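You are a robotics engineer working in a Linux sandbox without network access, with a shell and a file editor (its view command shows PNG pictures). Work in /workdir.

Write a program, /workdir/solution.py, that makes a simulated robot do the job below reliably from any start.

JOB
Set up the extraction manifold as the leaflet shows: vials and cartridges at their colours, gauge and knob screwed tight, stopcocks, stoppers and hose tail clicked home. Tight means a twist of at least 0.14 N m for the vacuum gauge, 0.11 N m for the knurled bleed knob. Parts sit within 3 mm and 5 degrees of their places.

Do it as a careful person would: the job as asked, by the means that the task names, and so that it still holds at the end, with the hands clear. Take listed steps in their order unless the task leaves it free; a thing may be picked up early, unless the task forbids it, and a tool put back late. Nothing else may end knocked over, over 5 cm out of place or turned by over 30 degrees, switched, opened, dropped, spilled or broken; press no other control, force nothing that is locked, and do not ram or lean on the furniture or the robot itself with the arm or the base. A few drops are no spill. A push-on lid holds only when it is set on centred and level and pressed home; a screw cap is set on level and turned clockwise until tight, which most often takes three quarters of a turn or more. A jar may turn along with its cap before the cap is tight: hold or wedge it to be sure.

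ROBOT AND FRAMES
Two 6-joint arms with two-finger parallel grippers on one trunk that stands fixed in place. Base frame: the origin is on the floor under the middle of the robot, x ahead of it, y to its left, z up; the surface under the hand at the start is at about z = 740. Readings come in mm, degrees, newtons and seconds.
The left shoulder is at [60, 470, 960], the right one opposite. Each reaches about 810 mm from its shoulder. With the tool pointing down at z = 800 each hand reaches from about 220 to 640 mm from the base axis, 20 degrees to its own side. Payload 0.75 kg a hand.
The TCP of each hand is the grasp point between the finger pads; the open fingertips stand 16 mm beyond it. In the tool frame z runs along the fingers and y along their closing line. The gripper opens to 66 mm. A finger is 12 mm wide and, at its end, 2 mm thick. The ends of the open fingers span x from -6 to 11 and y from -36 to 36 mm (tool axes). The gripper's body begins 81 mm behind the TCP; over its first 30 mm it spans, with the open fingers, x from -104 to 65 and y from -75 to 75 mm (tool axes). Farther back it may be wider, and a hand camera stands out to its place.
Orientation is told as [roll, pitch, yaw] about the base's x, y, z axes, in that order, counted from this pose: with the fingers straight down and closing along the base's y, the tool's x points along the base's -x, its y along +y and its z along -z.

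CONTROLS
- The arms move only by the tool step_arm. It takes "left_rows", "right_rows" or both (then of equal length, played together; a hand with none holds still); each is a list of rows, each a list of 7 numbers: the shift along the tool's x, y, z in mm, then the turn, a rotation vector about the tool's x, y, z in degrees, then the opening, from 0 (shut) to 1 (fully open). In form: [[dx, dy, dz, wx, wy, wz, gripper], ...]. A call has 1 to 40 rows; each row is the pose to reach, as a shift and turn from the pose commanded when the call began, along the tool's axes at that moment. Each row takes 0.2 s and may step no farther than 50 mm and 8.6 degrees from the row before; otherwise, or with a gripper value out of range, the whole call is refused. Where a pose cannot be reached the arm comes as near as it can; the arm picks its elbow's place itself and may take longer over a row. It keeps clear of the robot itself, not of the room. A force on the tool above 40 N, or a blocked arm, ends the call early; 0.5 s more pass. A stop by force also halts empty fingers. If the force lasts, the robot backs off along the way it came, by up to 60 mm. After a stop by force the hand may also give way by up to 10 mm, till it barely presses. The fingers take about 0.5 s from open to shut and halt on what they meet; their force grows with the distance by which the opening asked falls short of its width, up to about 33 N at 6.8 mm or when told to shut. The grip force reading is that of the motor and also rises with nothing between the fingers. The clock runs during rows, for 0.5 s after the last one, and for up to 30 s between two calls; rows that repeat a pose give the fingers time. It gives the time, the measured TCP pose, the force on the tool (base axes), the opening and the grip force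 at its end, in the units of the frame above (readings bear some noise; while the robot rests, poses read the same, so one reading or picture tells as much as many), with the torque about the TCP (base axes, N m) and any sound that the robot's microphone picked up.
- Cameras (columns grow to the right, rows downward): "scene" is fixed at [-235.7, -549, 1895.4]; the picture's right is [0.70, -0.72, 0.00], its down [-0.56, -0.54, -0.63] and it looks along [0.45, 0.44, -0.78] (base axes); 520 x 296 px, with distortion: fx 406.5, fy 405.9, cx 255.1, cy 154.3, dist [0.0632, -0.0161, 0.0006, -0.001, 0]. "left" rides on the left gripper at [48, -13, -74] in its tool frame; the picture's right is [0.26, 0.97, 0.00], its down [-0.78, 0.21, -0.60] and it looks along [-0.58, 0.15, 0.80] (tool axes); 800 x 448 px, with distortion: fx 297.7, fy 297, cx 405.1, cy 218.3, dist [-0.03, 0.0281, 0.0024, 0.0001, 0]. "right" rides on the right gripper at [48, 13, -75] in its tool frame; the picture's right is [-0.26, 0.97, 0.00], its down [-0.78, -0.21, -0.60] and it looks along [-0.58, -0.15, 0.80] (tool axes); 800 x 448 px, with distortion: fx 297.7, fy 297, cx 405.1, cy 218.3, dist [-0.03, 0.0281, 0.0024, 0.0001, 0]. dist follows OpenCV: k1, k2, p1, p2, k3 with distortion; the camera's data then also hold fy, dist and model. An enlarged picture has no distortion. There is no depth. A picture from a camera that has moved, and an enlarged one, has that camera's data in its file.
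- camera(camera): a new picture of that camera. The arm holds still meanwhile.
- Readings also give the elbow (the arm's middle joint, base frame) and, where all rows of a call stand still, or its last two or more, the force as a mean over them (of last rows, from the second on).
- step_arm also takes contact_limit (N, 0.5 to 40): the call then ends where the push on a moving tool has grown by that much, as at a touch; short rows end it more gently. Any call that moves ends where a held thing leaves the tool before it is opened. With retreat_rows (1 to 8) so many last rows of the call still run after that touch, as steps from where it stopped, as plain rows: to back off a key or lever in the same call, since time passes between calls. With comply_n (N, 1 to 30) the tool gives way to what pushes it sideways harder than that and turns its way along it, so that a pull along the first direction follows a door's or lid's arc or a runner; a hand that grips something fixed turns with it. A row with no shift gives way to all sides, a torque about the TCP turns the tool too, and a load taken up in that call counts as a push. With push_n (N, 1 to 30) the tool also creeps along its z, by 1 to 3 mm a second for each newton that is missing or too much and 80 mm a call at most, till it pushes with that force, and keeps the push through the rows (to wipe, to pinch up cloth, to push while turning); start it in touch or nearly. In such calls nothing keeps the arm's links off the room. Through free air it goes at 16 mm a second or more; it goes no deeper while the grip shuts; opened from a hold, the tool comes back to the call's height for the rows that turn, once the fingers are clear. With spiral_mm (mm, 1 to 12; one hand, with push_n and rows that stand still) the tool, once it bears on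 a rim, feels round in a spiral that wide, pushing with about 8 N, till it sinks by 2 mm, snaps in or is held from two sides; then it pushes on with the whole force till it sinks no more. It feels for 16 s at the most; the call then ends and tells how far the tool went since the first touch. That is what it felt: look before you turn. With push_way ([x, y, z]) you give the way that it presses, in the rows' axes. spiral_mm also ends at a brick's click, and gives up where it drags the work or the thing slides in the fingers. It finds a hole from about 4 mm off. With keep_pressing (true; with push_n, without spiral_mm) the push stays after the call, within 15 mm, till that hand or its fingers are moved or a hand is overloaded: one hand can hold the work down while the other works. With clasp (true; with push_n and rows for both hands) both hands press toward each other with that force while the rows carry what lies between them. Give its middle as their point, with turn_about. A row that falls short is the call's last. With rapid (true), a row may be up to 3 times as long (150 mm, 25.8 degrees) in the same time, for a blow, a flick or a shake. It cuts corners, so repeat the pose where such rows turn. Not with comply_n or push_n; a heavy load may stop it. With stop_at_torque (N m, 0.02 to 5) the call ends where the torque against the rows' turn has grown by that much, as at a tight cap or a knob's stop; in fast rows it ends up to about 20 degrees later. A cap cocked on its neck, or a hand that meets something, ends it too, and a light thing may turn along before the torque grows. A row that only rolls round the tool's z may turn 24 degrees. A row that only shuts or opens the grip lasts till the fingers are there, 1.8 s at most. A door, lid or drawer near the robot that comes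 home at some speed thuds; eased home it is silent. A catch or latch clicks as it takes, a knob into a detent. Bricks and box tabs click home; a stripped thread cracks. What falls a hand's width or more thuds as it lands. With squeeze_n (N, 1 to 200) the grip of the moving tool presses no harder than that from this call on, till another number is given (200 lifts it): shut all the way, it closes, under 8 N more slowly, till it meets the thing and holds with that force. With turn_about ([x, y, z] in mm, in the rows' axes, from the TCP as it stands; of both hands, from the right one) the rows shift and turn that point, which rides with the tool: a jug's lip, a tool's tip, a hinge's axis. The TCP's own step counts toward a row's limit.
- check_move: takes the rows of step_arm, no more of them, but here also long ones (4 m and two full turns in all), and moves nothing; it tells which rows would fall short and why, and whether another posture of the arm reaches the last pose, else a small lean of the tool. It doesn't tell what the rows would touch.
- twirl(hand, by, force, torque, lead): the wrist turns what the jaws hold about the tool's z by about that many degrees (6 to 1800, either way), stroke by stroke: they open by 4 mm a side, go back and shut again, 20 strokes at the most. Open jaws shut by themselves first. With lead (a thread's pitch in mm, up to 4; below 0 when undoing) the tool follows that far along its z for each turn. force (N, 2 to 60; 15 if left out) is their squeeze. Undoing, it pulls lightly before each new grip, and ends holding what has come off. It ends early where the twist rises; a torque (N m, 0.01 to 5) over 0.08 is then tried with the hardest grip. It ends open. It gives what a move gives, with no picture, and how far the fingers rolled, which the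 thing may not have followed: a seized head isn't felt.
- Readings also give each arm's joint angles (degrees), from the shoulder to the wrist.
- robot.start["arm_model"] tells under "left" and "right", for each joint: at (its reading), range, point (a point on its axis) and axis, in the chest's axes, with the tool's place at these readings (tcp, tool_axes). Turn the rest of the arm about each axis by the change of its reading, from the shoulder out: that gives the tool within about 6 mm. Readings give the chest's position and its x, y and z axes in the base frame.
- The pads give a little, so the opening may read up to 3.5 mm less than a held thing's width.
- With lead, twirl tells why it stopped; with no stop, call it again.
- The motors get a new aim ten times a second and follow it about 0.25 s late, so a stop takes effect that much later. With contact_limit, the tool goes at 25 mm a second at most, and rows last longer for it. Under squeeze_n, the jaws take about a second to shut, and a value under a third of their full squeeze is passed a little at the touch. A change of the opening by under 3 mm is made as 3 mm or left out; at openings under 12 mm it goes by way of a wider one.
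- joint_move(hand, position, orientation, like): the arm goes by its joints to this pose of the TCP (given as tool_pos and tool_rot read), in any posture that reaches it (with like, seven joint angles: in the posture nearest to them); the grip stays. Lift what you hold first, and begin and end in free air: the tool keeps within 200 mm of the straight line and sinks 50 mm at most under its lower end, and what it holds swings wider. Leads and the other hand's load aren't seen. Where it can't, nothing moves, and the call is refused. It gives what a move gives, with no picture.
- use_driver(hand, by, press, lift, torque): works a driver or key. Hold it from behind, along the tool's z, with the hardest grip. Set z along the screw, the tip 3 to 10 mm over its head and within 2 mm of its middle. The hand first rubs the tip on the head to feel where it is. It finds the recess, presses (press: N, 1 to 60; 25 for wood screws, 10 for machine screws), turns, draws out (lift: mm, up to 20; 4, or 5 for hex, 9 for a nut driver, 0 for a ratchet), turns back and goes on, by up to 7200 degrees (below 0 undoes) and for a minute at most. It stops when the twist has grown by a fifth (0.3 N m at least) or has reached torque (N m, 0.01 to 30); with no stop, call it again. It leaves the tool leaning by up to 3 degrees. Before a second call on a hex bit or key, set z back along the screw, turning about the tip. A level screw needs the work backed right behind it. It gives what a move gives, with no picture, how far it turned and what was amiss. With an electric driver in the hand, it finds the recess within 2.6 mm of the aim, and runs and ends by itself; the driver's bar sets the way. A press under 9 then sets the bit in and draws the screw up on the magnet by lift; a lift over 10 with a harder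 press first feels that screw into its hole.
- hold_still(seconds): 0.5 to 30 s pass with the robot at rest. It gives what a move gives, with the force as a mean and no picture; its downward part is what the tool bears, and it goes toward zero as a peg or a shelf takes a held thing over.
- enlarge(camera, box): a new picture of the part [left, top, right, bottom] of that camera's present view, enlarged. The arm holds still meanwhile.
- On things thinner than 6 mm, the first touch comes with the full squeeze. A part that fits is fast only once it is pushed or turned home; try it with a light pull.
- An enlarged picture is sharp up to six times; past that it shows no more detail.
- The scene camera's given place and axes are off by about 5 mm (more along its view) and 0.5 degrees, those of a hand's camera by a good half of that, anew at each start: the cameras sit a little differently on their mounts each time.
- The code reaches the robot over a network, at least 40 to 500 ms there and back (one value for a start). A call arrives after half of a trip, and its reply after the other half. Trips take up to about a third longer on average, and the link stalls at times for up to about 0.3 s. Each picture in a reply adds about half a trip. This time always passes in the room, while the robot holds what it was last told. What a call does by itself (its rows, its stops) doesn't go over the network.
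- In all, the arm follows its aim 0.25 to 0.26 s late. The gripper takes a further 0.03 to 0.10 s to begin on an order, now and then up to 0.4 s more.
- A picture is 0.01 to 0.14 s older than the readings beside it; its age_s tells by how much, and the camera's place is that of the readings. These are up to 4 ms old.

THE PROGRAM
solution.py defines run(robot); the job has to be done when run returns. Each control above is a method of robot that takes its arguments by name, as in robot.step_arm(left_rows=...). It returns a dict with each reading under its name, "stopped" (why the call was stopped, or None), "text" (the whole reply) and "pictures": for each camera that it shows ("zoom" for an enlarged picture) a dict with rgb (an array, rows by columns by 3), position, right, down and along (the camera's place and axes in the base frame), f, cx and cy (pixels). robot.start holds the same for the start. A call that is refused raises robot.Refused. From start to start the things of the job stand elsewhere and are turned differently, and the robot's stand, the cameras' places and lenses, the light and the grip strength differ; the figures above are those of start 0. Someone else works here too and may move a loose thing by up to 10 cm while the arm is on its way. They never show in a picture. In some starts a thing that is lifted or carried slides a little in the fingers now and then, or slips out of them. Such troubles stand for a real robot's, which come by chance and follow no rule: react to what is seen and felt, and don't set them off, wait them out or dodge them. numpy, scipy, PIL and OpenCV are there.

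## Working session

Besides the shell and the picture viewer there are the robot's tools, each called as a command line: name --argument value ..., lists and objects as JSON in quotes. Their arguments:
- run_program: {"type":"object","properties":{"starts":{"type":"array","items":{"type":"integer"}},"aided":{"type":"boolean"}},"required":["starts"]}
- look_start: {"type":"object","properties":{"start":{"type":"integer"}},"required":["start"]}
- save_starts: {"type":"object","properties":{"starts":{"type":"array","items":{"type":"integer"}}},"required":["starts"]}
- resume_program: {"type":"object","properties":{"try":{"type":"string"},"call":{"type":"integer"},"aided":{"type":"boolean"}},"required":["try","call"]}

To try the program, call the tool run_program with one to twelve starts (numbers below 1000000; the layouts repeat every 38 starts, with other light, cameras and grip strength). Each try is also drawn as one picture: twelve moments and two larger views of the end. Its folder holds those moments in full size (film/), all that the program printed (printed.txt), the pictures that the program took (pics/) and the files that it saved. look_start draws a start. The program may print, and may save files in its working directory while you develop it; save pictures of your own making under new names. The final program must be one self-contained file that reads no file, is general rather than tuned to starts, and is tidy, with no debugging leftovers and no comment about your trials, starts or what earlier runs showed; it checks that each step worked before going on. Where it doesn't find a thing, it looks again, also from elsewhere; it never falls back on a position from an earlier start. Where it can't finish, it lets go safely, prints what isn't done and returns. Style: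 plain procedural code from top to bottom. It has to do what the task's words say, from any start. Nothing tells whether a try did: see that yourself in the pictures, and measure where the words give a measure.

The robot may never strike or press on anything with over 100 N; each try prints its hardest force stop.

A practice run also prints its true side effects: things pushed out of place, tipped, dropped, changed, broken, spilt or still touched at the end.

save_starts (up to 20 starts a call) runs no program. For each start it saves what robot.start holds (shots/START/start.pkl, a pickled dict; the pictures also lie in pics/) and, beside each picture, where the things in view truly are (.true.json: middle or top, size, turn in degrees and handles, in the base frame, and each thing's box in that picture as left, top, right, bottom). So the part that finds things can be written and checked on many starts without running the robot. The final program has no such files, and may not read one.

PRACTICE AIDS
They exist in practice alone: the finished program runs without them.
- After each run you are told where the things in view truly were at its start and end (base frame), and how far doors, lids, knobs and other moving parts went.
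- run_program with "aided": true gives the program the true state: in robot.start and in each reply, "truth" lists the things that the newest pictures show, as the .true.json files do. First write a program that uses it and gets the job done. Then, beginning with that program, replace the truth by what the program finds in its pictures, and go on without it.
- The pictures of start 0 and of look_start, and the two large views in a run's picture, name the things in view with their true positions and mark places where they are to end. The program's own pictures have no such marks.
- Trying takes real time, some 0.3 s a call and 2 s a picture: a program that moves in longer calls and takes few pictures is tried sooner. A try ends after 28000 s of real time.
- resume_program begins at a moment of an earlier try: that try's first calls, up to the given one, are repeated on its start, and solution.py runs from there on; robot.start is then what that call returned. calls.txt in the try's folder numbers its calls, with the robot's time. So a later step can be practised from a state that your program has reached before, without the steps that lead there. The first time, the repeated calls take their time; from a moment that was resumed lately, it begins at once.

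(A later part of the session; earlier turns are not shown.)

```bash
cd /workdir; cat tools/t_plan.py tools/layouts.py; sed -n '1,94p' src/65_room.py
```

```text
import sys; sys.path.insert(0,'/workdir/tools')
from lib import *
import lib
from layouts import layout
def from_truth(n):
    restore('W_start0'); S.errors={h:np.zeros(15) for h in HANDS}; keep=[t for t in S.things if t.kind=='leaflet']; S.things=[]
    for o in layout(n):
        w=o['name'].split(); k=next((k for k in SHAPES if all(x in w for x in k.split())),None)
        if 'gauge' in w: k='gauge'
        if k is None: print('?',o['name']); continue
        c=np.array(o['centre']); yaw=o['yaw']*DEG; z=o['foot_top_z'][0]
        if k in PLATES: S.things.append(Record(kind=k,shape=SHAPES[k],T=level(*c[:2],740,yaw)@shift(-54*(k=='chamber'),0,0)))
        elif k in RESTS:
            modes=[m for m in RESTS[k] if (m.name in('lying',))==(o['tilt']>45)]
            m=next((m for m in modes if bool(m.sunk)==(745<z<754)),modes[0])
            S.things.append(Record(kind=k,shape=SHAPES[k],T=level(*c[:2],758 if z>745 else 740,yaw if o['tilt']>45 else S.random.uniform(0,6))@m.T,mode=m))
    return S.things
def play(verbose=True):
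    for h in HANDS: S.q[h]=joints_for(h,pose(about(2,SIDE[h]*.5)@TOOL_DOWN,PARKING[h]))
    done=[]
    for t in S.things: t.tried=[]
    for step in seats():
        for kind,g in sorted(step,key=lambda s:-min(norm(pose_at(s[1])[:3,3]-SHOULDER[h]) for h in HANDS)):
            t=next((t for t in known(kind) if not any(t is d for d in done)),None)
            if t is None: continue
            done.append(t)
            for n in range(5):
                t0=time.time()
                try: m=plan(t,g)
                except Trouble as e: print('   !!!!',t.kind,e,getattr(t,'mode',Record(name='')).name,t.T[:3,3]); break
                if time.time()-t0>4: print('     ',round(time.time()-t0,1),'s')
                t.T=pose_at(m.place); t.mode=m.place.mode or Record(name='port')
                if m.place is g: break
            t.T=pose_at(g)
if __name__=='__main__':
    for n in sys.argv[1:]:
        restore(f'W_start{n}'); S.grips={}; S.load=dict.fromkeys(HANDS,0.); print('=====',n); play()
import sys; sys.path.insert(0,'/workdir/tools')
from lib import *
def layout(n):
    T={}
    for f in sorted(glob.glob(f'/workdir/shots/{n}/pics/*.true.json')):
        j=json.load(open(f))
        for o in (j if isinstance(j,list) else j.get('things',[])): T[(o['name'],*o['centre'])]=o
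    return list(T.values())
if __name__=='__main__':
    print(layout(0)[0])
    for n in range(38):
        L=layout(n); c=[o for o in L if 'chamber' in o['name']][0]
        T=level(*c['centre'][:2],740,c['yaw']*DEG if 'yaw' in c else c['turn']*DEG)@shift(-54,0,0)
        s=f"{n:2d} {T[0,3]:.0f},{T[1,3]:4.0f} yaw {yaw_of(T)/DEG:4.0f} "
        for k,p in [*STUDS.items(),('p-',(-84,0)),('p+',(84,0))]:
            X=apply(T,[*p,0]); s+=f" {k[:2]} "+'/'.join(f"{norm((X-SHOULDER[h])[:2]):.0f}" for h in HANDS)
        for k in('carrier','cover'):
            for o in L:
                if k in o['name']: s+=f" {k[:2]} {norm((np.array(o['centre'])-SHOULDER['left'])[:2]):.0f}"
        s+=' | '+' '.join(o['name'].split()[-1][:5]+str(o['tilt']) for o in L if o['tilt']>10)
        print(s)


# ------------------------------------------------------------------ keeping clear

FAR, TIP_BALLS = 60., 64
HAND_BODY = np.array([*[(x, y, -97, 17) for x in (-14, 18) for y in range(-60, 61, 20)],
                      *[(x, y, z, 19) for x in (-45, -68, -91) for y in (-10, 10) for z in (-100, -130)],
                      (48, -13, -82, 17), (48, 13, -82, 17), (30, 0, -110, 22),
                      (0, 0, -130, 42), (0, 0, -165, 42), (0, 0, -200, 38)], float)
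STAND = Record(T=np.eye(4), shape=[block(600, 1400, 0, 835, (-115, 0)),
                                   *[block(300, 200, 835, 915, (10, y)) for y in (-470, 470)],
                                   *[drum(None, (70, 915), (70, 1000), at=(60, y)) for y in (-470, 470)]])
WALL = Record(T=np.eye(4), shape=[block(200, 3000, 0, 1300, (980, 0))])


@lru_cache(64)
def hand_balls(width):
    """Balls (x, y, z, radius) that cover the gripper, in the tool's frame."""
    balls = []
    for z in (16.5, 11, 4, -4, -13, -24, -36, -46, -57, -68, -79):
        x0, x1, y0, y1 = (np.interp(-z, [-16.5, 38, 46, 57, 68, 80], sizes) for sizes in (
            [-2.7, -21.3, -24, -26, -28, -28], [7.2, 18, 26, 34, 28, 26], [0, 5, 6, 6, 6, 6], [1.7, 25.7, 28, 31, 33, 33]))
        section = lattice(x1 - x0, y1 - y0, 3 if z > -10 else 4, 2, ((x0 + x1) / 2, (width + y0 + y1) / 2))
        balls += [(x, side * y, z, 0) for x, y in section for side in (-1, 1)]
    return np.vstack([balls, HAND_BODY])


def thing_balls(thing):
    """Balls that cover a thing, in its own frame."""
    balls = []
    for p in thing.shape:
        if p.solid and p.round:
            radius = min(p.half[0], p.half[2] + 3)
            rim = CIRCLE[::6] * (p.half[0] - radius) if p.half[0] > radius + 1 else np.zeros((1, 2))
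            balls += [(*(p.middle[:2] + at), z, radius) for at in rim for z in np.linspace(p.low, p.high, 2 + int(p.half[2] / 8))]
        elif p.solid:
            outline = lattice(*2 * p.half[:2], *(2 + p.half[:2] // 8).astype(int), p.middle[:2], rim=True)
            balls += [(*at, z, 0) for at in outline for z in (p.low, p.high)]
    return np.array(balls)


def distance_to(thing, X):
    """Signed distance from points (n x 3) to a thing."""
    X = apply(inv(thing.T), X).astype(np.float32)
    least = np.full(len(X), 1e3, np.float32)
    for p in thing.shape:
        if p.solid:
            x, y, z = abs(X - p.middle.astype(np.float32)).T
            if p.round:
                flat = np.hypot(x, y) - p.half[0]
            else:
                x, y = x - p.half[0], y - p.half[1]
                flat = np.hypot(x.clip(0), y.clip(0)) + np.maximum(x, y).clip(None, 0)
            z = z - p.half[2]
            least = np.minimum(least, np.hypot(flat.clip(0), z.clip(0)) + np.maximum(flat, z).clip(None, 0))
    return least


def bounds(thing):
    least, most = np.min([p.least for p in thing.shape], 0), np.max([p.most for p in thing.shape], 0)
    middle, half = apply(thing.T, (least + most) / 2), abs(thing.T[:3, :3]) @ (most - least) / 2
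    return middle - half, middle + half


def clearance(X, radii, things, floor=TABLE):
    """For each set of balls (n x m x 3), its least distance from the things and the table, up to FAR."""
    radii = np.broadcast_to(np.float32(radii), X.shape[1])
    X = np.ascontiguousarray(np.moveaxis(X, 2, 0), np.float32)
    lowest, highest = (X - radii).min(2).T, (X + radii).max(2).T
    least = np.minimum(lowest[:, 2] - floor, FAR)
    for thing in things:
        low, high = np.float32(bounds(thing))
        sets = np.flatnonzero(np.maximum(low - highest, lowest - high).max(1) < least)
        Y = X[:, sets]
        apart = (abs(Y - (low + high)[:, None, None] / 2) - (high - low)[:, None, None] / 2).max(0) - radii
        near = apart < least[sets, None]
        if near.any():
            apart[~near] = FAR
            apart[near] = distance_to(thing, Y[:, near].T) - radii[near.nonzero()[1]]
            least[sets] = np.minimum(least[sets], apart.min(1))
    return least


def obstacles(*but):
    held = [h.thing for h in S.held.values() if h]
    return [t for t in [STAND, WALL, *S.unknown, *S.things] if not any(t is b for b in [*but, *held])]


def arm_balls(hand, q, width=None, laden=True):
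    """Balls that cover the forearm, the hand and what it holds: their middles (n x m x 3) and radii."""
    balls = hand_balls(S.width[hand] if width is None else width)
    held = S.held[hand]
    if held and laden:
        own = thing_balls(held.thing)
```

```bash
cd /workdir; ls; wc -l src/* tools/*; cat solution.py | head -30
```

```text
cal1.pkl
notes.txt
pics
runs
shots
solution.py
src
start0
tools
v
     15 src/00_head.py
    166 src/10_maths.py
    158 src/20_shapes.py
    226 src/30_views.py
    103 src/40_calib.py
    233 src/50_find.py
    187 src/60_move.py
    173 src/65_room.py
    245 src/70_survey.py
    161 src/72_parts.py
    185 src/75_grips.py
    387 src/80_handle.py
    250 src/90_job.py
      0 tools/__pycache__
     89 tools/ana.py
      3 tools/brief.sh
     34 tools/build.py
     21 tools/cal1.py
     57 tools/cal2.py
     29 tools/collect.py
     50 tools/dev.py
      9 tools/ed.py
     22 tools/exp19.py
     14 tools/gripsheet.py
     17 tools/handviews.py
     12 tools/held.py
     21 tools/layouts.py
    108 tools/lib.py
     52 tools/live.py
     15 tools/mkwarm.py
     53 tools/mock.py
     14 tools/mont.py
      2 tools/nt.sh
     14 tools/partsheet.py
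     15 tools/plateviews.py
     24 tools/recal.py
     25 tools/refits.py
     22 tools/show.py
     20 tools/t_aim.py
     19 tools/t_aim2.py
     14 tools/t_aim3.py
     19 tools/t_cart.py
     20 tools/t_cock.py
     19 tools/t_cock2.py
     16 tools/t_depth.py
     21 tools/t_hyst.py
     13 tools/t_leaf.py
     44 tools/t_model.py
     41 tools/t_parts.py
     37 tools/t_plan.py
     41 tools/t_plates.py
     27 tools/t_seek.py
      9 tools/t_stiff.py
     13 tools/t_stiff2.py
     12 tools/t_survey.py
     11 tools/t_vial.py
   3607 total
import sys; sys.path.insert(0,'/workdir/tools')
from live import *
@guarded
def run(robot):
    n=start_no(); LIMIT[0]=600
    warm(robot,'W')
    cover=known('cover')[0]; rng=np.random.default_rng(1)
    goal=place_on(cover,shift(0,0,95),0)
    for hand in (('right','left') if n==0 else ('right',)):
        activate(hand)
        G=shift(PAD_MIDDLE,0,12)@pose(about(1,np.pi+40*DEG))@shift(0,0,-30)
        Ts=np.array([cover.T@shift(x,0,PORT_TOP+22)@A@inv(G) for x in (-84,84) for A in AZIMUTHS])
        cost=rate_tools(hand,Ts,20,12,25,[]); note(hand,cost.min())
        if not np.isfinite(cost.min()): continue
        T=Ts[cost.argmin()]; point=(T@G)[:3,3]-22*EZ
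        travel(hand,joints_for(hand,T),12)
        q0=joints_for(hand,T)
        for k in range(26):
            S.tag='hyst'
            d=rng.choice([-1,1],6)*DEG*np.array([1,.8,1,2,2,2])
            if k%2==0: follow(hand,np.array([q0+d]),10,4,dwell=1,learn=False); follow(hand,np.array([q0]),10,4,dwell=3,relax=k%4==0)
            else: glide(hand,shift(*rng.uniform(-6,6,2),rng.uniform(-14,8))@T,dwell=3)
            take_view(hand,point,1.3)
        park(hand)wc: tools/__pycache__: Is a directory
```

```bash
cd /workdir; cat src/80_handle.py
```

```text
# ------------------------------------------------------------------ taking and putting

WEIGHT = {"carrier": .15, "cover": .25, "gauge": .1, "vial": .03}
SNAPPING = ("hose tail", "stopper", "stopcock")
ASIDES = lattice(10, 10, 21, 21)
PAD = np.array([PAD_MIDDLE, 0, 10])


def outline(thing):
    return apply(thing.T, np.vstack([p.points[::3] for p in thing.shape]))


def move_plate(plate, T):
    """Gives a plate a new pose, along with all that rides on it."""
    change = T @ inv(plate.T)
    for thing in [plate] + [t for t in obstacles(*S.unknown, plate) if t.T[2, 3] > plate.T[2, 3] + 2 and within(plate, t.T[:2, 3], 0)]:
        thing.T = change @ thing.T


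def things_before(view, thing):
    """The things that may hide a thing in a view."""
    eye = camera_of(view)[:3, 3]
    if thing.kind in PLATES:
        return [t for t in S.things if t.kind in RESTS or t.kind == "cover" and t.T[2, 3] > thing.T[2, 3] + 50]
    return [t for t in S.things if t.kind in RESTS and t is not thing and norm(middle_of(t) - eye) < norm(middle_of(thing) - eye)]


def refit_plate(view, plate):
    """Corrects a plate's pose from one view; tells whether it is there."""
    view, camera = masked(view, things_before(view, plate)), camera_of(view)
    start = level(*plate.T[:2, 3], plate.stay.height, yaw_of(plate.T)) if plate.T[2, 2] > np.cos(1.5 * DEG) else plate.T
    first = np.clip(4 * view.f / norm(middle_of(plate) - camera[:3, 3]), 6, 40)
    fit = fit_shape([view], [camera], plate.shape, start, spread(start, [3, 3, 1.2], [.3, .3, 1.5]), np.geomspace(first, 2, 5))
    note("  plate", plate.kind, fit.share, fit.counts[0], gap(plate.T, fit.T) * [1, 1, 1, 57, 57, 57],
         "sd", np.sqrt(np.diag(np.linalg.inv(fit.firmness + 1e-3 * np.eye(6))))[[0, 1, 2, 5]] * [1, 1, 1, 57])
    there = fit.share > .55 and fit.counts[0] > 40
    if there:
        move_plate(plate, fit.T)
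    return there


def refit(hand, thing):
    """Looks at a thing from where the hand stands and corrects its pose; tells whether it is there."""
    view = take_view(hand, outline(thing), 3.2)
    if thing.kind in PLATES:
        return refit_plate(view, thing)
    fit = fit_part(thing.kind, thing.T, [masked(view, things_before(view, thing))], (5, 5, 1.2), (2, 2, 8))
    note("  refit", thing.kind, fit.rating, fit.share, fit.counts[0], fit.T[:3, 3] - thing.T[:3, 3], gap(thing.T, fit.T)[3:] / DEG, fit.T[2])
    if fit.rating > .45:
        thing.T, thing.handle_seen = fit.T, getattr(fit, "handle_seen", False)
    return fit.rating > .45


def check_grip(hand):
    """Looks how the held thing sits in the fingers; tells whether it was seen."""
    held = S.held[hand]
    view = take_view(hand, outline(held.thing), 4)

    def fitter(grip):
        fits = []
        for slide, lean in ((2, 0), (6, 0), (5, 14), (5, -14), (5, 30), (5, -30)):
            start = shift(*PAD) @ pose(about(1, lean * DEG)) @ shift(*-PAD) @ grip
            slack = spread(start, [slide, .3, slide], [.7, 1.5 * slide, .7], apply(inv(start), PAD))
            slack[5, 5] += (5 * DEG) ** 2
            fits.append(fit_shape([view], [mount(hand)], held.thing.shape, start, slack, np.geomspace(min(slide * view.f / 48, 60), 2, 6)))
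            if fits[-1].share > .72:
                break
        return max(fits, key=lambda f: f.share + .04 * (f is fits[0]) - .3 * angle_between(f.T[:3, 2], grip[:3, 2]))

    fit = with_handle(fitter, [view], [mount(hand)], held.thing.kind, held.grip)
    note("  grip", held.thing.kind, 0, fit.share, fit.counts[0], fit.T[:3, 3] - held.grip[:3, 3], turn_vector(fit.T[:3, :3] @ held.grip[:3, :3].T) / DEG)
    if fit.share > .48:
        held.grip, held.thing.T = fit.T, tool(hand) @ fit.T
    held.thing.handle_seen = fit.share > .48 and getattr(fit, "handle_seen", False)
    return fit.share > .48


def centred(G):
    """The pose that a round thing takes in the tool's frame when the fingers close on it."""
    axis, nearest = G[:3, 2], G[:3, 3] + G[:3, 2] * dot(G[:3, 2], PAD - G[:3, 3])
    return shift(*nearest * [1, 0, 1]) @ pose(swing(axis, axis * [1, 0, 1])) @ shift(*-nearest) @ G


def gripping(hand, radius):
    return abs(S.width[hand] + 1.3 - 2 * radius) < 3.6


def reach_for(thing, move):
    """Brings the open fingers round a thing, after a last look at it."""
    hand, back, believed = move.hand, stand_off(thing.kind, move.G), thing.T
    activate(hand)
    travel(hand, joints_for(hand, thing.T @ inv(move.G) @ shift(0, 0, -back)), opening_for(move.radius))
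    if not refit(hand, thing):
        raise Trouble(f"the {thing.kind} is not where it was")
    T = thing.T @ inv(move.G)
    if norm(gap(believed @ inv(move.G), T)[:3]) > 4:
        if not np.isfinite(rate_tools(hand, T[None], back, opening_for(move.radius), 25, [thing])[0]):
            raise Trouble(f"the {thing.kind} needs another grip")
    glide(hand, T @ shift(0, 0, 8 - back))
    arrive(hand, T, EZ[None] * 10, .9)


def lift_clear(hand):
    """Lifts the held thing straight up, out of whatever it stands in."""
    heights = np.arange(25, 140, 20)
    q = joints_for(hand, pose(p=heights[:, None] * EZ) @ tool(hand))
    reached = np.minimum.accumulate(leeway(q)) > 0
    room = room_at(hand, q[reached]) if reached.any() else [0]
    glide(hand, shift(0, 0, heights[np.minimum(room, 8).argmax()]) @ tool(hand), 7)


def take(thing, move):
    """Grips a thing, lightly at first, and lifts it."""
    hand = move.hand
    thing.tried.append((hand, move.G))
    reach_for(thing, move)
    grip = centred(inv(tool(hand)) @ thing.T)
    for squeeze in (8, 200):
        reply = set_fingers(hand, 0, squeeze_n=squeeze)
        note("  closed", S.width[hand], "of", 2 * move.radius, reply[hand + "_grasp_force"])
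        if not gripping(hand, move.radius):
            raise Trouble(f"the fingers missed the {thing.kind}")
    S.held[hand] = Record(thing=thing, grip=grip, planned=move.G, radius=move.radius)
    S.load[hand], thing.turned = WEIGHT.get(family(thing.kind), 0.), 0.
    lift_clear(hand)
    if not gripping(hand, move.radius):
        raise Trouble(f"the {thing.kind} slipped out")
    check_grip(hand)


def let_go(hand):
    """Opens the fingers and draws the hand back."""
    held = S.held[hand]
    ease(hand)
    S.held[hand], S.load[hand] = None, 0.
    set_fingers(hand, opening_for(held.radius))
    resync(hand)
    glide(hand, tool(hand) @ shift(0, 0, -stand_off(held.thing.kind, held.grip)))


def rate_turns(hand, place):
    """The turns about its own axis with which the held thing can be brought to a place, and their costs."""
    held = S.held[hand]
    turns = AZIMUTHS[:1] if held.thing.kind in KEYED else AZIMUTHS
    off = gap(inv(held.grip), inv(held.planned))
    as_planned = norm(off[:3]) < 5 and norm(off[3:]) < 10 * DEG
    for grip in [held.grip] + [held.planned] * int(as_planned):
        cost = rate_tools(hand, pose_at(place) @ turns @ inv(grip), stand_off(held.thing.kind, grip),
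                          opening_for(held.radius), place.lift, [held.thing])
        if np.isfinite(cost).any():
            break
    return turns, cost


def look_over(hand, place):
    """Looks at the held thing and at the plate below it from one spot, so that the camera's errors cancel."""
    held = S.held[hand]
    if not check_grip(hand) and not gripping(hand, held.radius):
        raise Trouble(f"the {held.thing.kind} slipped out")
    if place.plate and held.thing.kind in RESTS:
        mouth = pose_at(place)[:3, 3] + EZ * place.sunk
        if not any(refit_plate(take_view(hand, mouth, zoom), place.plate) for zoom in (1.5, 1)):
            raise Trouble(f"the {place.plate.kind} is not where it was")


def next_aside(hand, misses):
    """The likeliest offset of a hole from where it was seen, given the offsets at which it was missed."""
    held = S.held[hand]
    sight = unit(held.thing.T[:3, 3] - (tool(hand) @ mount(hand))[:3, 3])[:2]
    likely = np.exp(-.5 * dot(ASIDES @ np.linalg.inv(np.eye(2) * 1.3 + 4 * np.outer(sight, sight)), ASIDES))
    for miss in misses:
        likely *= 1 - .93 * np.exp(-(norm(ASIDES - miss) / 1.3) ** 4)
    return ASIDES[(likely @ (norm(ASIDES - ASIDES[:, None]) < 1.1)).argmax()]


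def lean(hand, T, force, point):
    reply = bear_down(hand, T, force, point)
    if S.held[hand] and not gripping(hand, S.held[hand].radius):
        raise Trouble(f"the {S.held[hand].thing.kind} slipped out")
    return reply


def sink(hand, seat, lowest):
    """Lowers the held thing to so far above its seat, bearing down where it sticks; gives the height that it reaches."""
    held, force = S.held[hand], 0
    height = held.thing.T[2, 3] - seat[2, 3]
    while height > lowest + .8 and force < 12:
        before, reach = height, .5 if force else min(7, height - lowest + .5)
        reply = lean(hand, shift(0, 0, height - reach) @ seat @ inv(held.grip), force, held.grip[:3, 3])
        height = held.thing.T[2, 3] - seat[2, 3]
        note("  sink", force, held.thing.T[:3, 3] - seat[:3, 3], reply[hand + "_contact_force"], S.width[hand])
        if reply["stopped"]:
            break
        force = 0 if before - height > (2 if force else reach * .6) else force + 5
    return height


def press(hand, point, forces):
    """Presses down harder and harder, till a snap is heard or the hand gives way; tells whether it snapped."""
    T = tool(hand)
    for force in forces:
        if "snap" in S.heard:
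            break
        reply = lean(hand, T, force, point)
        note("  press", force, apply(tool(hand), point) - apply(T, point), reply[hand + "_contact_force"], S.width[hand])
        if reply["stopped"] or norm(apply(tool(hand), point) - apply(T, point)) > 4:
            break
    return "snap" in S.heard


def set_true(hand, place, seat, feet):
    """Lowers a plate that has room to either side onto its seat, and again if it lands beside it."""
    held = S.held[hand]
    check_grip(hand)
    refit_plate(take_view(hand, outline(place.plate), 1), place.plate)
    for attempt in range(3):
        arrive(hand, seat(3.5) @ inv(held.grip), apply(held.grip, feet), 1.)
        height = sink(hand, seat(), 0)
        if norm((held.thing.T - seat())[:2, 3]) < 1:
            break
    return height


def put(hand, place):
    """Brings the held thing over a place and lowers it in, feeling for the hole where it misses."""
    held, kind = S.held[hand], S.held[hand].thing.kind
    for S.cramped in sorted({S.cramped, True}):
        turns, cost = rate_turns(hand, place)
        note("  turn", cost.min())
        if np.isfinite(cost).any():
            break
    else:
        raise Trouble(f"the {kind} sits badly in the fingers")
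    feet = np.c_[oblong(210, 80), np.zeros(4)] if kind in PLATES else np.zeros((1, 3))
    shallow = 0 < place.sunk < 5  # too shallow to tell by sight: the rim is felt first
    misses, mouth, aside, scale = [], place.sunk, np.zeros(2), 1.5 if kind in PLATES else 1

    def seat(height=0.):
        return shift(*aside, height) @ pose_at(place) @ turns[cost.argmin()]

    travel(hand, joints_for(hand, seat(place.lift) @ inv(held.grip)))
    for attempt in range(12):
        if attempt % 4 == 0 or kind in PLATES:
            if place.lift > place.sunk + 26 or attempt:
                glide(hand, seat(place.sunk + 12) @ inv(held.grip), 16)
            resync(hand)
            look_over(hand, place)
        feeling = shallow and attempt % 4 == 0
        aside = unit(tool(hand)[:2, 1]) * 4.5 if feeling else next_aside(hand, misses) * scale
        glide(hand, seat(place.sunk + 8) @ inv(held.grip))
        if held.thing.T[2, 3] > seat(place.sunk + 14)[2, 3]:
            raise Trouble(f"something is in the {kind}'s way")
        arrive(hand, seat(place.sunk + 3.5) @ inv(held.grip), apply(held.grip, feet), .7 * scale if place.plate and not feeling else 2)
        landing, S.heard = (held.thing.T - pose_at(place))[:2, 3], ""
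        height = sink(hand, seat(), max(place.sunk - 5, -3 * shallow))
        if feeling:
            mouth = np.clip(height, place.sunk - 2, place.sunk + 3)
        elif height < mouth - 2.3 or place.sunk == 0:
            if place.sunk > 30:
                aside = np.zeros(2)
                glide(hand, seat(7) @ inv(held.grip), 9, learn=False)
            if kind == "carrier" and place.plate:
                height = set_true(hand, place, seat, feet)
            elif place.sunk > 5:
                height = sink(hand, seat(), 2 if kind in SNAPPING else 0)
            if height < 4.5:
                return
        note("  missed", height, landing)
        misses.append(landing / scale)
        ease(hand)
        glide(hand, shift(0, 0, seat(place.sunk + 6)[2, 3] - held.thing.T[2, 3]) @ tool(hand), 6, learn=False)
    raise Trouble(f"the {kind} does not go into its place")


def tamp(thing):
    """Presses on a part's top with the shut fingertips; tells whether it snapped."""
    tilts = np.repeat(np.arange(-3, 7) * 10, 24)
    tips = np.c_[PAD_MIDDLE + 4.5 * np.sign(tilts), 0 * tilts, FINGERTIP + 0 * tilts]
    G = pose(about(1, np.pi + tilts * DEG), tips) @ shift(0, 0, -HEIGHT[thing.kind] - 4) @ np.tile(AZIMUTHS, (10, 1, 1))
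    costs = {h: rate_tools(h, thing.T @ inv(G), 32, opening_for(4), 25, [thing]) + (tilts / 20) ** 2 for h in HANDS}
    hand = min(HANDS, key=lambda h: costs[h].min())
    k = costs[hand].argmin()
    note("tamp", hand, tilts[k], costs[hand][k])
    if not np.isfinite(costs[hand][k]):
        return False
    reach_for(thing, Record(hand=hand, G=G[k], radius=4))
    set_fingers(hand, 0, squeeze_n=200)
    bear_down(hand, shift(0, 0, -6) @ tool(hand), 0, tips[k])
    snapped = press(hand, tips[k], (6, 15, 21, 26, 31))
    ease(hand)
    glide(hand, shift(0, 0, 8) @ tool(hand) @ shift(0, 0, -28), learn=False)
    set_fingers(hand, opening_for(4))
    return snapped


# ------------------------------------------------------------------ screwing

THREADS = {"knob": Record(pitch=1.25, turns=6, squeeze=200, twist=.18), "gauge": Record(pitch=1.5, turns=3, squeeze=18, twist=.21)}
SHORT_STROKE = 40 * DEG


def plan_stroke(thing):
    """The hand and grip that give a part the longest clockwise turn in comfort, and that turn."""
    grips = grips_for(thing.kind)
    strokes = []
    for S.cramped, poorer in ((False, 1), (True, 2.5)):
        allowed = np.isfinite(grips.cost) & (abs(grips.tilt) <= 60)[:, None] & (grips.cost < grips.cost.min() + poorer)
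        for hand in HANDS:
            cost = grips.cost + rate_grips(thing, thing.T[None], hand, allowed)[0] + ((grips.tilt / 30) ** 2 + (grips.tilt != 0))[:, None]
            for tried, G in thing.tried:
                cost += 2 * (tried == hand) * np.exp(-(norm(gap(G, grips.G)[..., 3:]) / .4) ** 2)
            q = np.nan_to_num(backward(hand, thing.T @ inv(grips.G)))
            onward = np.where(abs(np.roll(q, -1, 1) - q).max(-1) < 40 * DEG, np.maximum(cost, np.roll(cost, -1, 1)), np.inf)
            for steps in range(2, 20):
                total = np.max([np.roll(onward, -n, 1) for n in range(steps)], 0) + 24 / steps + 3 * S.cramped
                k, a = np.unravel_index(total.argmin(), total.shape)
                G = shift(-PAD_MIDDLE * (grips.tilt[k] == 0), 0, 0) @ grips.G[k, a]
                strokes.append(Record(cost=total[k, a], hand=hand, G=G, radius=grips.radius[k], angle=steps * 15 * DEG,
                                      cramped=S.cramped, tilt=grips.tilt[k]))
        stroke = min(strokes, key=lambda s: s.cost)
        if stroke.cost < 12:
            break
    S.cramped = stroke.cramped
    note("stroke", thing.kind, stroke.hand, stroke.cost, stroke.angle / DEG, stroke.tilt, S.cramped)
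    if not np.isfinite(stroke.cost):
        raise Trouble(f"no way to turn the {thing.kind}")
    return stroke


def screw(thing):
    """Turns a part down its stud, stroke by stroke, till it has twice stood more than the twist that makes it tight."""
    thread, chamber = THREADS[thing.kind], known("chamber")[0]
    length = 2 * np.pi * thread.turns

    def follow_thread():
        left = max(0., length - thing.turned) / (2 * np.pi) * thread.pitch
        thing.T = level(*thing.T[:2, 3], chamber.T[2, 3] + BLOCK_TOP + left, 0)

    def swing_hand(first, last, **options):
        angles = np.linspace(first, last, 3 + int(abs(last - first) / DEG / 6))
        arc = joints_for(hand, thing.T @ level(0, 0, 0, -angles) @ inv(stroke.G))
        if not np.isfinite(arc).all():
            raise Trouble(f"the {thing.kind} has gone out of reach")
        reply = follow(hand, arc, 42, 8, learn=False, **options)
        if reply["stopped"]:
            raise Trouble(f"turning the {thing.kind} was stopped: {reply['stopped']}")
        return reply

    def twist(first):
        """Turns the hand on to the stroke's end; gives the torque that it meets there, its own friction included."""
        reply = swing_hand(first, stroke.angle, dwell=3, relax=False)
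        note("  stroke", thing.turned / DEG, "short", stroke.angle / DEG - (-yaw_of(tool(hand) @ stroke.G) / DEG + 30) % 360 + 30, reply[hand + "_torque"], reply[hand + "_contact_force"], (tool(hand) @ stroke.G)[:3, 3] - thing.T[:3, 3], S.width[hand], reply[hand + "_grasp_force"])
        return reply[hand + "_torque"][2] + np.cross(tool(hand)[:3, 3] - thing.T[:3, 3], reply[hand + "_contact_force"])[2] / 1000

    follow_thread()
    stroke = plan_stroke(thing)
    hand, refusals = stroke.hand, 0
    thing.tried.append((hand, stroke.G))
    reach_for(thing, stroke)
    follow_thread()
    idle = twist(0)
    for count in range(120):
        if refusals == 2 or thing.turned > 1.3 * length + 2 * np.pi:
            break
        first = stroke.angle - np.clip(length + 70 * DEG - thing.turned, min(SHORT_STROKE, stroke.angle), stroke.angle)
        swing_hand(stroke.angle, first, dwell=1)
        if count % 3 == 2:
            before = thing.T
            refit(hand, thing)
            dragged, thing.T = shift(*(thing.T - before)[:2, 3], 0), before
            move_plate(chamber, dragged @ chamber.T)
            swing_hand(first, first)
        set_fingers(hand, 0, squeeze_n=thread.squeeze if thing.turned < length + np.pi else 200)
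        if not gripping(hand, stroke.radius):
            raise Trouble(f"the fingers missed the {thing.kind}")
        resistance = twist(first) - idle
        thing.turned += stroke.angle - first
        refusals = refusals + 1 if resistance > thread.twist and thing.turned > length else 0
        note("  resistance", resistance, refusals)
        set_fingers(hand, opening_for(stroke.radius))
        follow_thread()
    glide(hand, tool(hand) @ shift(0, 0, -stand_off(thing.kind, stroke.G)))
    if refusals < 2:
        thing.turned = length
        raise Trouble(f"the {thing.kind} does not get tight")
```

```bash
cd /workdir; cat src/90_job.py; cat src/60_move.py
```

```text
# ------------------------------------------------------------------ when things go otherwise

def relocate(plate):
    """Finds a plate anew near where it was; tells whether it has moved."""
    before, chamber = plate.T, known("chamber")[0]
    heights = {TABLE}
    if plate.kind in SEAT_HEIGHTS and within(chamber, plate.T[:2, 3], 40):
        heights.add(TABLE + SEAT_HEIGHTS[plate.kind])
    for attempt in range(4):
        point = middle_of(plate) + np.r_[S.random.normal(0, 25 * attempt, 2), 0]
        for view in close_views(point, 1, 1, S.things, (250 + 40 * attempt, 330 + 40 * attempt), 15):
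            if not refit_plate(view, plate):
                fits = [(seek_plate(plate.kind, view, before[:2, 3] + [[-150], [150]], z), z) for z in heights]
                fit, height = max(fits, key=lambda f: f[0].share if f[0] else 0)
                if not fit:
                    continue
                move_plate(plate, fit.T)
                plate.stay = Record(height=height)
                for closer in close_views(middle_of(plate), 1, 1.3, S.things, (220, 280)):
                    refit_plate(closer, plate)
            return norm(gap(before, plate.T) * [1, 1, 1, 100, 100, 100]) > 4
    raise Trouble(f"the {plate.kind} is nowhere to be seen")


def plate_under(thing):
    under = [t for t in S.things if t.kind in PLATES and t.T[2, 3] < thing.T[2, 3] - 2 and within(t, thing.T[:2, 3], 0)]
    return max(under, key=lambda t: t.T[2, 3], default=None)


def look_again(thing, with_plate):
    """Looks closely where a thing should be, and seeks it if it isn't there; if asked, at the plate under it first."""
    plate = plate_under(thing)
    if plate and with_plate:
        relocate(plate)
    if thing.kind in PLATES:
        relocate(thing)
        return
    fit = inspect(thing.kind, middle_of(thing), True, thing)
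    if not fit and plate and not with_plate and relocate(plate):
        fit = inspect(thing.kind, middle_of(thing), True, thing)
    if fit:
        take_fit(thing, fit)
        thing.sure = True
    else:
        S.things = [t for t in S.things if t is not thing]
        search(middle_of(thing))


def lay(hand, place):
    """Lets go of the held thing, which has been put in its place."""
    held = S.held[hand]
    thing, seat = held.thing, pose_at(place)
    let_go(hand)
    thing.tried, thing.handle_seen = [], False
    thing.T, thing.mode, thing.sure = pose(swing(thing.T[:3, 2], seat[:3, 2]) @ thing.T[:3, :3], seat[:3, 3]), place.mode, False
    if thing.kind in PLATES:
        thing.T, thing.stay = seat, Record(height=TABLE + SEAT_HEIGHTS[thing.kind] * bool(place.plate))


def any_stance(hand, place):
    """Places over the same spot for the held thing as it sits in a hand that points downward."""
    held, floor = S.held[hand], TABLE + TRAY_TOP * within(known("tray")[0], pose_at(place)[:2, 3], 0)
    for tilt in (0, 25, -25):
        R = pose(about(2, S.random.uniform(-1.5, 1.5)) @ about(1, tilt * DEG) @ TOOL_DOWN)
        lowest = apply(R @ held.grip, np.vstack([p.points for p in held.thing.shape]))[:, 2].min()
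        fall = max(0, lowest + 2 - apply(R, hand_balls(FULL_OPENING)[:, :3])[:, 2].min())
        middle = apply(R @ held.grip, EZ * HEIGHT[held.thing.kind] / 2)
        yield place_on(None, shift(*pose_at(place)[:2, 3] - middle[:2], floor + fall - lowest) @ R @ held.grip, 0, cost=15 + fall)


def set_aside(hand):
    """Puts the held thing down wherever the hand can."""
    thing = S.held[hand].thing
    if thing.kind in PLATES:
        places = [place_on(None, thing.origin, 0)]
    else:
        spots = free_spots(thing, 40)
        places = free_holes(thing) + spots + [place for spot in spots[::4] for place in any_stance(hand, spot)]
    place = min(places, key=lambda p: rate_turns(hand, p)[1].min() + p.cost)
    put(hand, place)
    lay(hand, place)


def withdraw(hand):
    """Backs a hand out of whatever it may be touching."""
    ease(hand)
    held = S.held[hand]
    if held and not gripping(hand, held.radius):
        S.held[hand], S.load[hand] = None, 0.
    if not S.held[hand] and S.opening[hand] == 0:
        set_fingers(hand, min(FULL_OPENING, S.width[hand] + 14))
    ways = np.array([shift(0, 0, 20) @ tool(hand), tool(hand) @ shift(0, 0, -30)][:1 if S.held[hand] else 2])
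    q = joints_for(hand, ways)
    q = q[leeway(q) > -3 * DEG]
    if len(q) and room_at(hand, S.q[hand][None])[0] < 15:
        follow(hand, q[room_at(hand, q).argmax()][None], 7, learn=False)
    resync(hand)


# ------------------------------------------------------------------ the job

SEAT_HEIGHTS = {"carrier": 8., "cover": 91.}
CARRIER_FLOOR = 4.


def seats():
    """For each step of the leaflet, the kinds of things that it takes and their places."""
    chamber, carrier, cover = (known(kind)[0] for kind in ("chamber", "carrier", "cover"))
    return [[("hose tail", place_on(chamber, shift(*STUDS["hose tail"], BLOCK_TOP), 9.6))],
            [(kind, place_on(chamber, shift(*STUDS[kind], BLOCK_TOP + thread.turns * thread.pitch), 10.9 - thread.turns * thread.pitch, 22))
             for kind, thread in THREADS.items()],
            [("carrier", place_on(chamber, shift(0, 0, SEAT_HEIGHTS["carrier"]), RIM - SEAT_HEIGHTS["carrier"], 128))],
            [(colour + " vial", place_on(carrier, shift(*at, CARRIER_FLOOR), CARRIER_TOP - CARRIER_FLOOR, 122)) for colour, at in PORTS.items()],
            [("cover", place_on(chamber, shift(0, 0, SEAT_HEIGHTS["cover"]), RIM - SEAT_HEIGHTS["cover"], 44))],
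            [("stopper", place_on(cover, shift(*at, PORT_TOP - 8), 8)) for at in SPARE_PORTS],
            [("stopcock", place_on(cover, shift(*at, PORT_TOP - 8), 8)) for at in PORTS.values()],
            [(colour + " cartridge", place_on(cover, shift(*at, PORT_TOP + 20), 10)) for colour, at in PORTS.items()]]


def in_place(thing, goal):
    off = gap(pose_at(goal), thing.T)
    note("  off", thing.kind, off * [1, 1, 1, 57, 57, 57])
    if thing.turned > 90 * DEG:
        return norm(off[:2]) < 9 and thing.T[2, 2] > .9
    if thing.kind in THREADS:
        off[2] -= np.clip(off[2], goal.sunk - 10.9, 0)
    if thing.kind in SNAPPING:
        off[2] -= np.clip(off[2], 0, 1.5)
    near, level_enough = (1.9 if thing.kind == "carrier" else 2.6), (2 if thing.kind in PLATES else 6) * DEG
    facing = thing.kind not in KEYED or abs(off[5]) < min(level_enough, 3.5 * DEG)
    return norm(off[:2]) < near and abs(off[2]) < 3 and norm(off[3:5]) < level_enough and facing


def next_thing(kind, goal):
    """The thing of this kind to go on with: one that is already at the goal or on its way, else the handiest."""
    if not any(not t.home for t in known(kind)):
        search()
    loose = [t for t in known(kind) if not t.home]
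    if not loose:
        raise Trouble(f"no {kind} is to be found")
    return min(loose, key=lambda t: (norm(t.T[:3, 3] - pose_at(goal)[:3, 3]) > 15, len(t.tried), -t.T[2, 2] // .5))


def carry(thing, goal):
    """Takes a thing one move nearer to its goal; tells whether it is now there."""
    kind, move = thing.kind, plan(thing, goal)
    hand, final = move.hand, move.place is goal
    if kind in PLATES:
        if thing.stay.height == TABLE:
            thing.origin = thing.T
        activate(hand)
        travel(hand, joints_for(hand, shift(0, 0, goal.lift) @ pose_at(goal) @ inv(move.G)))
        if not refit(hand, goal.plate):
            relocate(goal.plate)
    take(thing, move)
    put(hand, move.place)
    if final and kind in SNAPPING and (kind != "stopcock" or thing.handle_seen):
        thing.fast = press(hand, S.held[hand].grip[:3, 3], (14, 19, 23, 27))
    lay(hand, move.place)
    if not refit(hand, thing) and not thing.fast:
        raise Trouble(f"the {kind} has not stayed where it was put")
    if final and (kind == "carrier" or not in_place(thing, goal)):
        seen = thing.T
        refit_plate(take_view(hand, outline(goal.plate), 1), goal.plate)
        thing.T = seen
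        if not in_place(thing, goal) and not thing.fast:
            raise Trouble(f"the {kind} does not sit in its place")
    return final


def advance(thing, goal):
    """Does the next thing that a part or plate needs; tells whether it is now in its place and fast."""
    kind = thing.kind
    if not thing.fast:
        if kind in RESTS and not thing.sure and (kind == "stopcock" and not thing.handle_seen or thing.T[2, 2] < .9):
            look_again(thing, False)
            return False
        if not in_place(thing, goal) and not carry(thing, goal):
            return False
    if kind in SNAPPING and not thing.fast:
        if kind == "stopcock" and not thing.handle_seen and not thing.sure:
            return False
        thing.fast = tamp(thing)
        if not thing.fast:
            raise Trouble(f"the {kind} has not clicked home")
    if kind in THREADS:
        screw(thing)
        relocate(goal.plate)
    return True


def deliver(kind, goal):
    """Gets a thing of this kind into its place, by as many moves and new attempts as it takes."""
    troubles, doubted = 0, None
    for _ in range(24):
        thing = None
        try:
            for hand in HANDS:
                if S.held[hand]:
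                    set_aside(hand)
            if doubted:
                doubted, lost = None, doubted
                look_again(lost, True)
            thing = next_thing(kind, goal)
            S.tag = kind
            if advance(thing, goal):
                thing.home = goal
                note("DONE", kind)
                return
        except Trouble as trouble:
            note("!!", trouble)
            troubles += 1
            if troubles > 6:
                raise
            doubted = thing or doubted
            for hand in HANDS:
                if not parked(hand):
                    withdraw(hand)
    raise Trouble(f"the {kind} could not be brought to its place")


def far_first(step):
    return sorted(step, key=lambda seat: -min(norm(pose_at(seat[1])[:3, 3] - SHOULDER[hand]) for hand in HANDS))


def clear_hands():
    for hand in HANDS:
        for action in (withdraw, set_aside, let_go, park):
            try:
                if S.held[hand] or action in (withdraw, park):
                    action(hand)
            except Trouble as trouble:
                print(trouble)


def run(robot):
    undone = ["all steps"]
    try:
        begin(robot)
        survey()
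        jobs = [seat for step in seats() for seat in far_first(step)]
        for number, (kind, goal) in enumerate(jobs):
            undone = [kind for kind, _ in jobs[number:]]
            deliver(kind, goal)
        print("The manifold is set up.")
    except Trouble as trouble:
        print(f"Stopped: {trouble}. Not done: {', '.join(undone)}.")
    clear_hands()


# ------------------------------------------------------------------ driving the arms

JOINT_LOW = np.array([-100, -95, 10, -165, 16, -168]) * DEG
JOINT_HIGH = np.array([100, 64, 170, 165, 120, 168]) * DEG
SAG = np.array([0, -.2, -.1, -.7, -.27, -1]) * DEG          # per N m of weight
FRICTION = np.array([.17, .55, .15, .12, .22, .18]) * DEG   # how far a joint trails its aim
LOAD_FRICTION = np.array([0, .09, .1, 0, 0, 0]) * DEG
GIVE = np.array([.35, .32, .11, 1., .35, 2.]) * DEG         # per N m that the tool exerts


def call(control, **arguments):
    try:
        reply = getattr(S.robot, control)(**arguments)
    except S.robot.Refused as refusal:
        raise Trouble(f"{control} was refused: {refusal}")
    take_readings(reply)
    S.heard += str(reply.get("heard") or "")
    for hand, held in S.held.items():
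        if held:
            held.thing.T = tool(hand) @ held.grip
    return reply


def take_readings(reply):
    for hand in HANDS:
        S.q[hand], S.width[hand] = joint_reading(reply, hand), float(reply[hand + "_width"])


def tool(hand):
    return true_tool(hand, S.q[hand])


def joints_for(hand, T):
    """What the joints must read for the tool to be truly at T; NaN where out of reach."""
    q = backward(hand, T)
    return q - joint_errors(hand, q - S.errors[hand][:6])


def leeway(q):
    """How far (radians) the joints are from their limits and from a stretched elbow; below 0 if out of reach."""
    return np.nan_to_num(np.minimum(q - JOINT_LOW, JOINT_HIGH - q).min(-1), nan=-1.)


def lag(hand, q):
    """By how much the aim leads each joint against its weight, and by how much more to make it move."""
    torque, load = weight_torque(hand, q), S.load[hand] * 9.81 * down_torque(hand, q)
    trim = S.trim[hand]
    return SAG * torque - GIVE * load + trim.mean(0), FRICTION + LOAD_FRICTION * abs(torque + load) + (trim[1] - trim[0]) / 2


def down_torque(hand, q, point=np.zeros(3)):
    """The joints' torques (N m) for one newton downward at a point of the tool."""
    points, axes, T = chain(hand, q)
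    return .001 * np.cross(apply(T, point)[..., None, :] - points, axes)[..., 2]


def rows_for(hand, aims):
    """The rows of one call for as many of the aims as fit into it, and the aim of each row."""
    origin, last, played, rows = forward(hand, S.aim[hand]), S.aim[hand], [], [np.zeros(6)]
    for aim in aims:
        step = (gap(origin, forward(hand, aim)) - rows[-1]) / [49, 49, 49, 8.4 * DEG, 8.4 * DEG, 8.4 * DEG]
        parts = np.linspace(last, aim, 2 + int(max(norm(step[:3]), norm(step[3:])) * 1.02))[1:]
        if played and (len(rows) + len(parts) > 41 or norm(rows[-1][3:]) > 110 * DEG):
            break
        rows += list(gap(origin, forward(hand, parts)))
        played.append(len(parts))
        last = aim
    return np.array(rows[1:]) / [1, 1, 1, DEG, DEG, DEG], played


def send(hand, aims, openings=None, **options):
    """Plays aims for the joints, as a rule one a row, in as many calls as it takes."""
    openings = np.broadcast_to(S.opening[hand] if openings is None else openings, len(aims))
    while True:
        rows, played = rows_for(hand, aims)
        done = len(played)
        rows = np.c_[rows, np.repeat(np.clip(openings[:done] / FULL_OPENING, 0, 1), played)]
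        reply = call("step_arm", **{hand + "_rows": rows.round(4).tolist()}, **options)
        S.aim[hand], S.opening[hand] = aims[done - 1], float(openings[done - 1])
        if "out of reach" in reply["text"]:
            reply["stopped"] = reply["stopped"] or "out of reach"
        if reply["stopped"]:
            S.aim[hand], S.adrift[hand] = S.q[hand] + lag(hand, S.q[hand])[0], True
        aims, openings = aims[done:], openings[done:]
        if reply["stopped"] or len(aims) == 0:
            return reply


def in_steps(hand, waypoints, stride, twist):
    """Joint angles along waypoints, so that no step is longer than stride (mm) or turns more than twist (degrees)."""
    dense = np.vstack([np.linspace(a, b, 24, endpoint=False) for a, b in zip(waypoints[:-1], waypoints[1:])] + [waypoints[-1]])
    T = forward(hand, dense)
    steps = gap(T[:-1], T[1:])
    effort = np.max([norm(steps[:, :3]) / stride, norm(steps[:, 3:]) / DEG / twist, abs(np.diff(dense, axis=0)).max(1) / DEG / twist / 1.2], 0)
    way = np.r_[0, np.cumsum(effort + 1e-9)]
    marks = [0.]
    while marks[-1] < way[-1]:
        marks.append(marks[-1] + min(1., .3 + .35 * (len(marks) - 1), .2 + .45 * (way[-1] - marks[-1])))
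    marks = np.array(marks[1:]) * way[-1] / marks[-1]
    return np.stack([np.interp(marks, way, dense[:, j]) for j in range(6)], 1)


def headings(start, path):
    """For each step of a path, which way each joint last had to move: -1, 0 or 1."""
    way, ways = np.zeros(6), []
    for q in path:
        moves = abs(q - start) > FRICTION / 8
        way, start = np.where(moves, np.sign(q - start), way), np.where(moves, q, start)
        ways.append(way)
    return np.array(ways)


def follow(hand, waypoints, stride=42., twist=7., dwell=2, opening=None, learn=True, relax=True, **options):
    """Takes the joints through waypoints, leading each by its lag, and leaves them at rest in the last."""
    path = in_steps(hand, np.vstack([S.q[hand], waypoints]), stride, twist)
    way = headings(S.q[hand], path)
    sag, friction = lag(hand, path)
    aims = path + sag + way * friction
    aims = np.vstack([aims] + [aims[-1]] * dwell + [path[-1] + sag[-1]] * relax)
    openings = np.where(np.arange(len(aims)) < len(path) / 2, S.opening[hand], opening or S.opening[hand])
    reply = send(hand, aims, openings, **options)
    if learn and dwell > 1 and not reply["stopped"]:
        short = np.clip(path[-1] - S.q[hand], -FRICTION, FRICTION) * (way[-1] == [[-1], [1]])
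        S.trim[hand] = np.clip(S.trim[hand] + .7 * short, -2 * FRICTION, 2 * FRICTION)
    return reply


def line_to(hand, T):
    """Waypoints that take the tool to T in a straight line."""
    way = gap(tool(hand), T)
    shares = np.linspace(0, 1, 2 + int(max(norm(way[:3]) / 12, norm(way[3:]) / (8 * DEG))))[1:]
    q = joints_for(hand, tool(hand) @ nudge(shares[:, None] * way))
    if not np.isfinite(q).all() or abs(np.diff(np.vstack([S.q[hand], q]), axis=0)).max() > 60 * DEG:
        raise Trouble(f"the {hand} arm cannot go straight there")
    return q


def glide(hand, T, stride=10., **options):
    reply = follow(hand, line_to(hand, T), stride, 4., **options)
    if reply["stopped"]:
        raise Trouble(f"the {hand} hand was stopped: {reply['stopped']}")
    return reply


def resync(hand):
    """After a stop, gives the arm an absolute aim again, where it stands in free air."""
    if not S.adrift[hand]:
        return
    S.aim[hand], S.adrift[hand] = S.q[hand] + lag(hand, S.q[hand])[0], False
    T = forward(hand, S.aim[hand])
    angles = Rotation.from_matrix(T[:3, :3] @ TOOL_DOWN).as_euler("xyz", degrees=True)
    try:
        call("joint_move", hand=hand, position=T[:3, 3].tolist(), orientation=angles.tolist(),
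             like=np.insert(S.aim[hand] / joint_signs(hand), 2, 0).tolist())
    except Trouble:
        pass


def arrive(hand, T, points, near_enough):
    """Goes to T, and corrects the joints till some points of the tool are where they should be."""
    for attempt in range(4):
        glide(hand, T, dwell=3)
        miss = apply(T, points) - apply(tool(hand), points)
        note("  arrive", miss[norm(miss * [1, 1, .4]).argmax()])
        if norm(miss * [1, 1, .4]).max() < near_enough * (1 + .25 * attempt):
            break


def bear_down(hand, T, force, point):
    """Aims the tool at T, and beyond that by as much as makes a point of it press straight down with this force."""
    q, lower = joints_for(hand, np.array([T, shift(0, 0, -1) @ T]))
    if not np.isfinite(q + lower).all():
        raise Trouble(f"the {hand} arm cannot reach there")
    sag, friction = lag(hand, q)
    aim = q + sag + np.tanh((lower - q) / (.02 * DEG)) * friction + force * GIVE * down_torque(hand, q, point)
    return send(hand, np.array([(S.aim[hand] + aim) / 2, aim, aim, aim]))


def ease(hand):
    """Lets the arm stand without pushing."""
    return send(hand, [S.q[hand] + lag(hand, S.q[hand])[0]] * 2)


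def set_fingers(hand, opening, **options):
    return send(hand, [S.aim[hand]], opening, **options)
```

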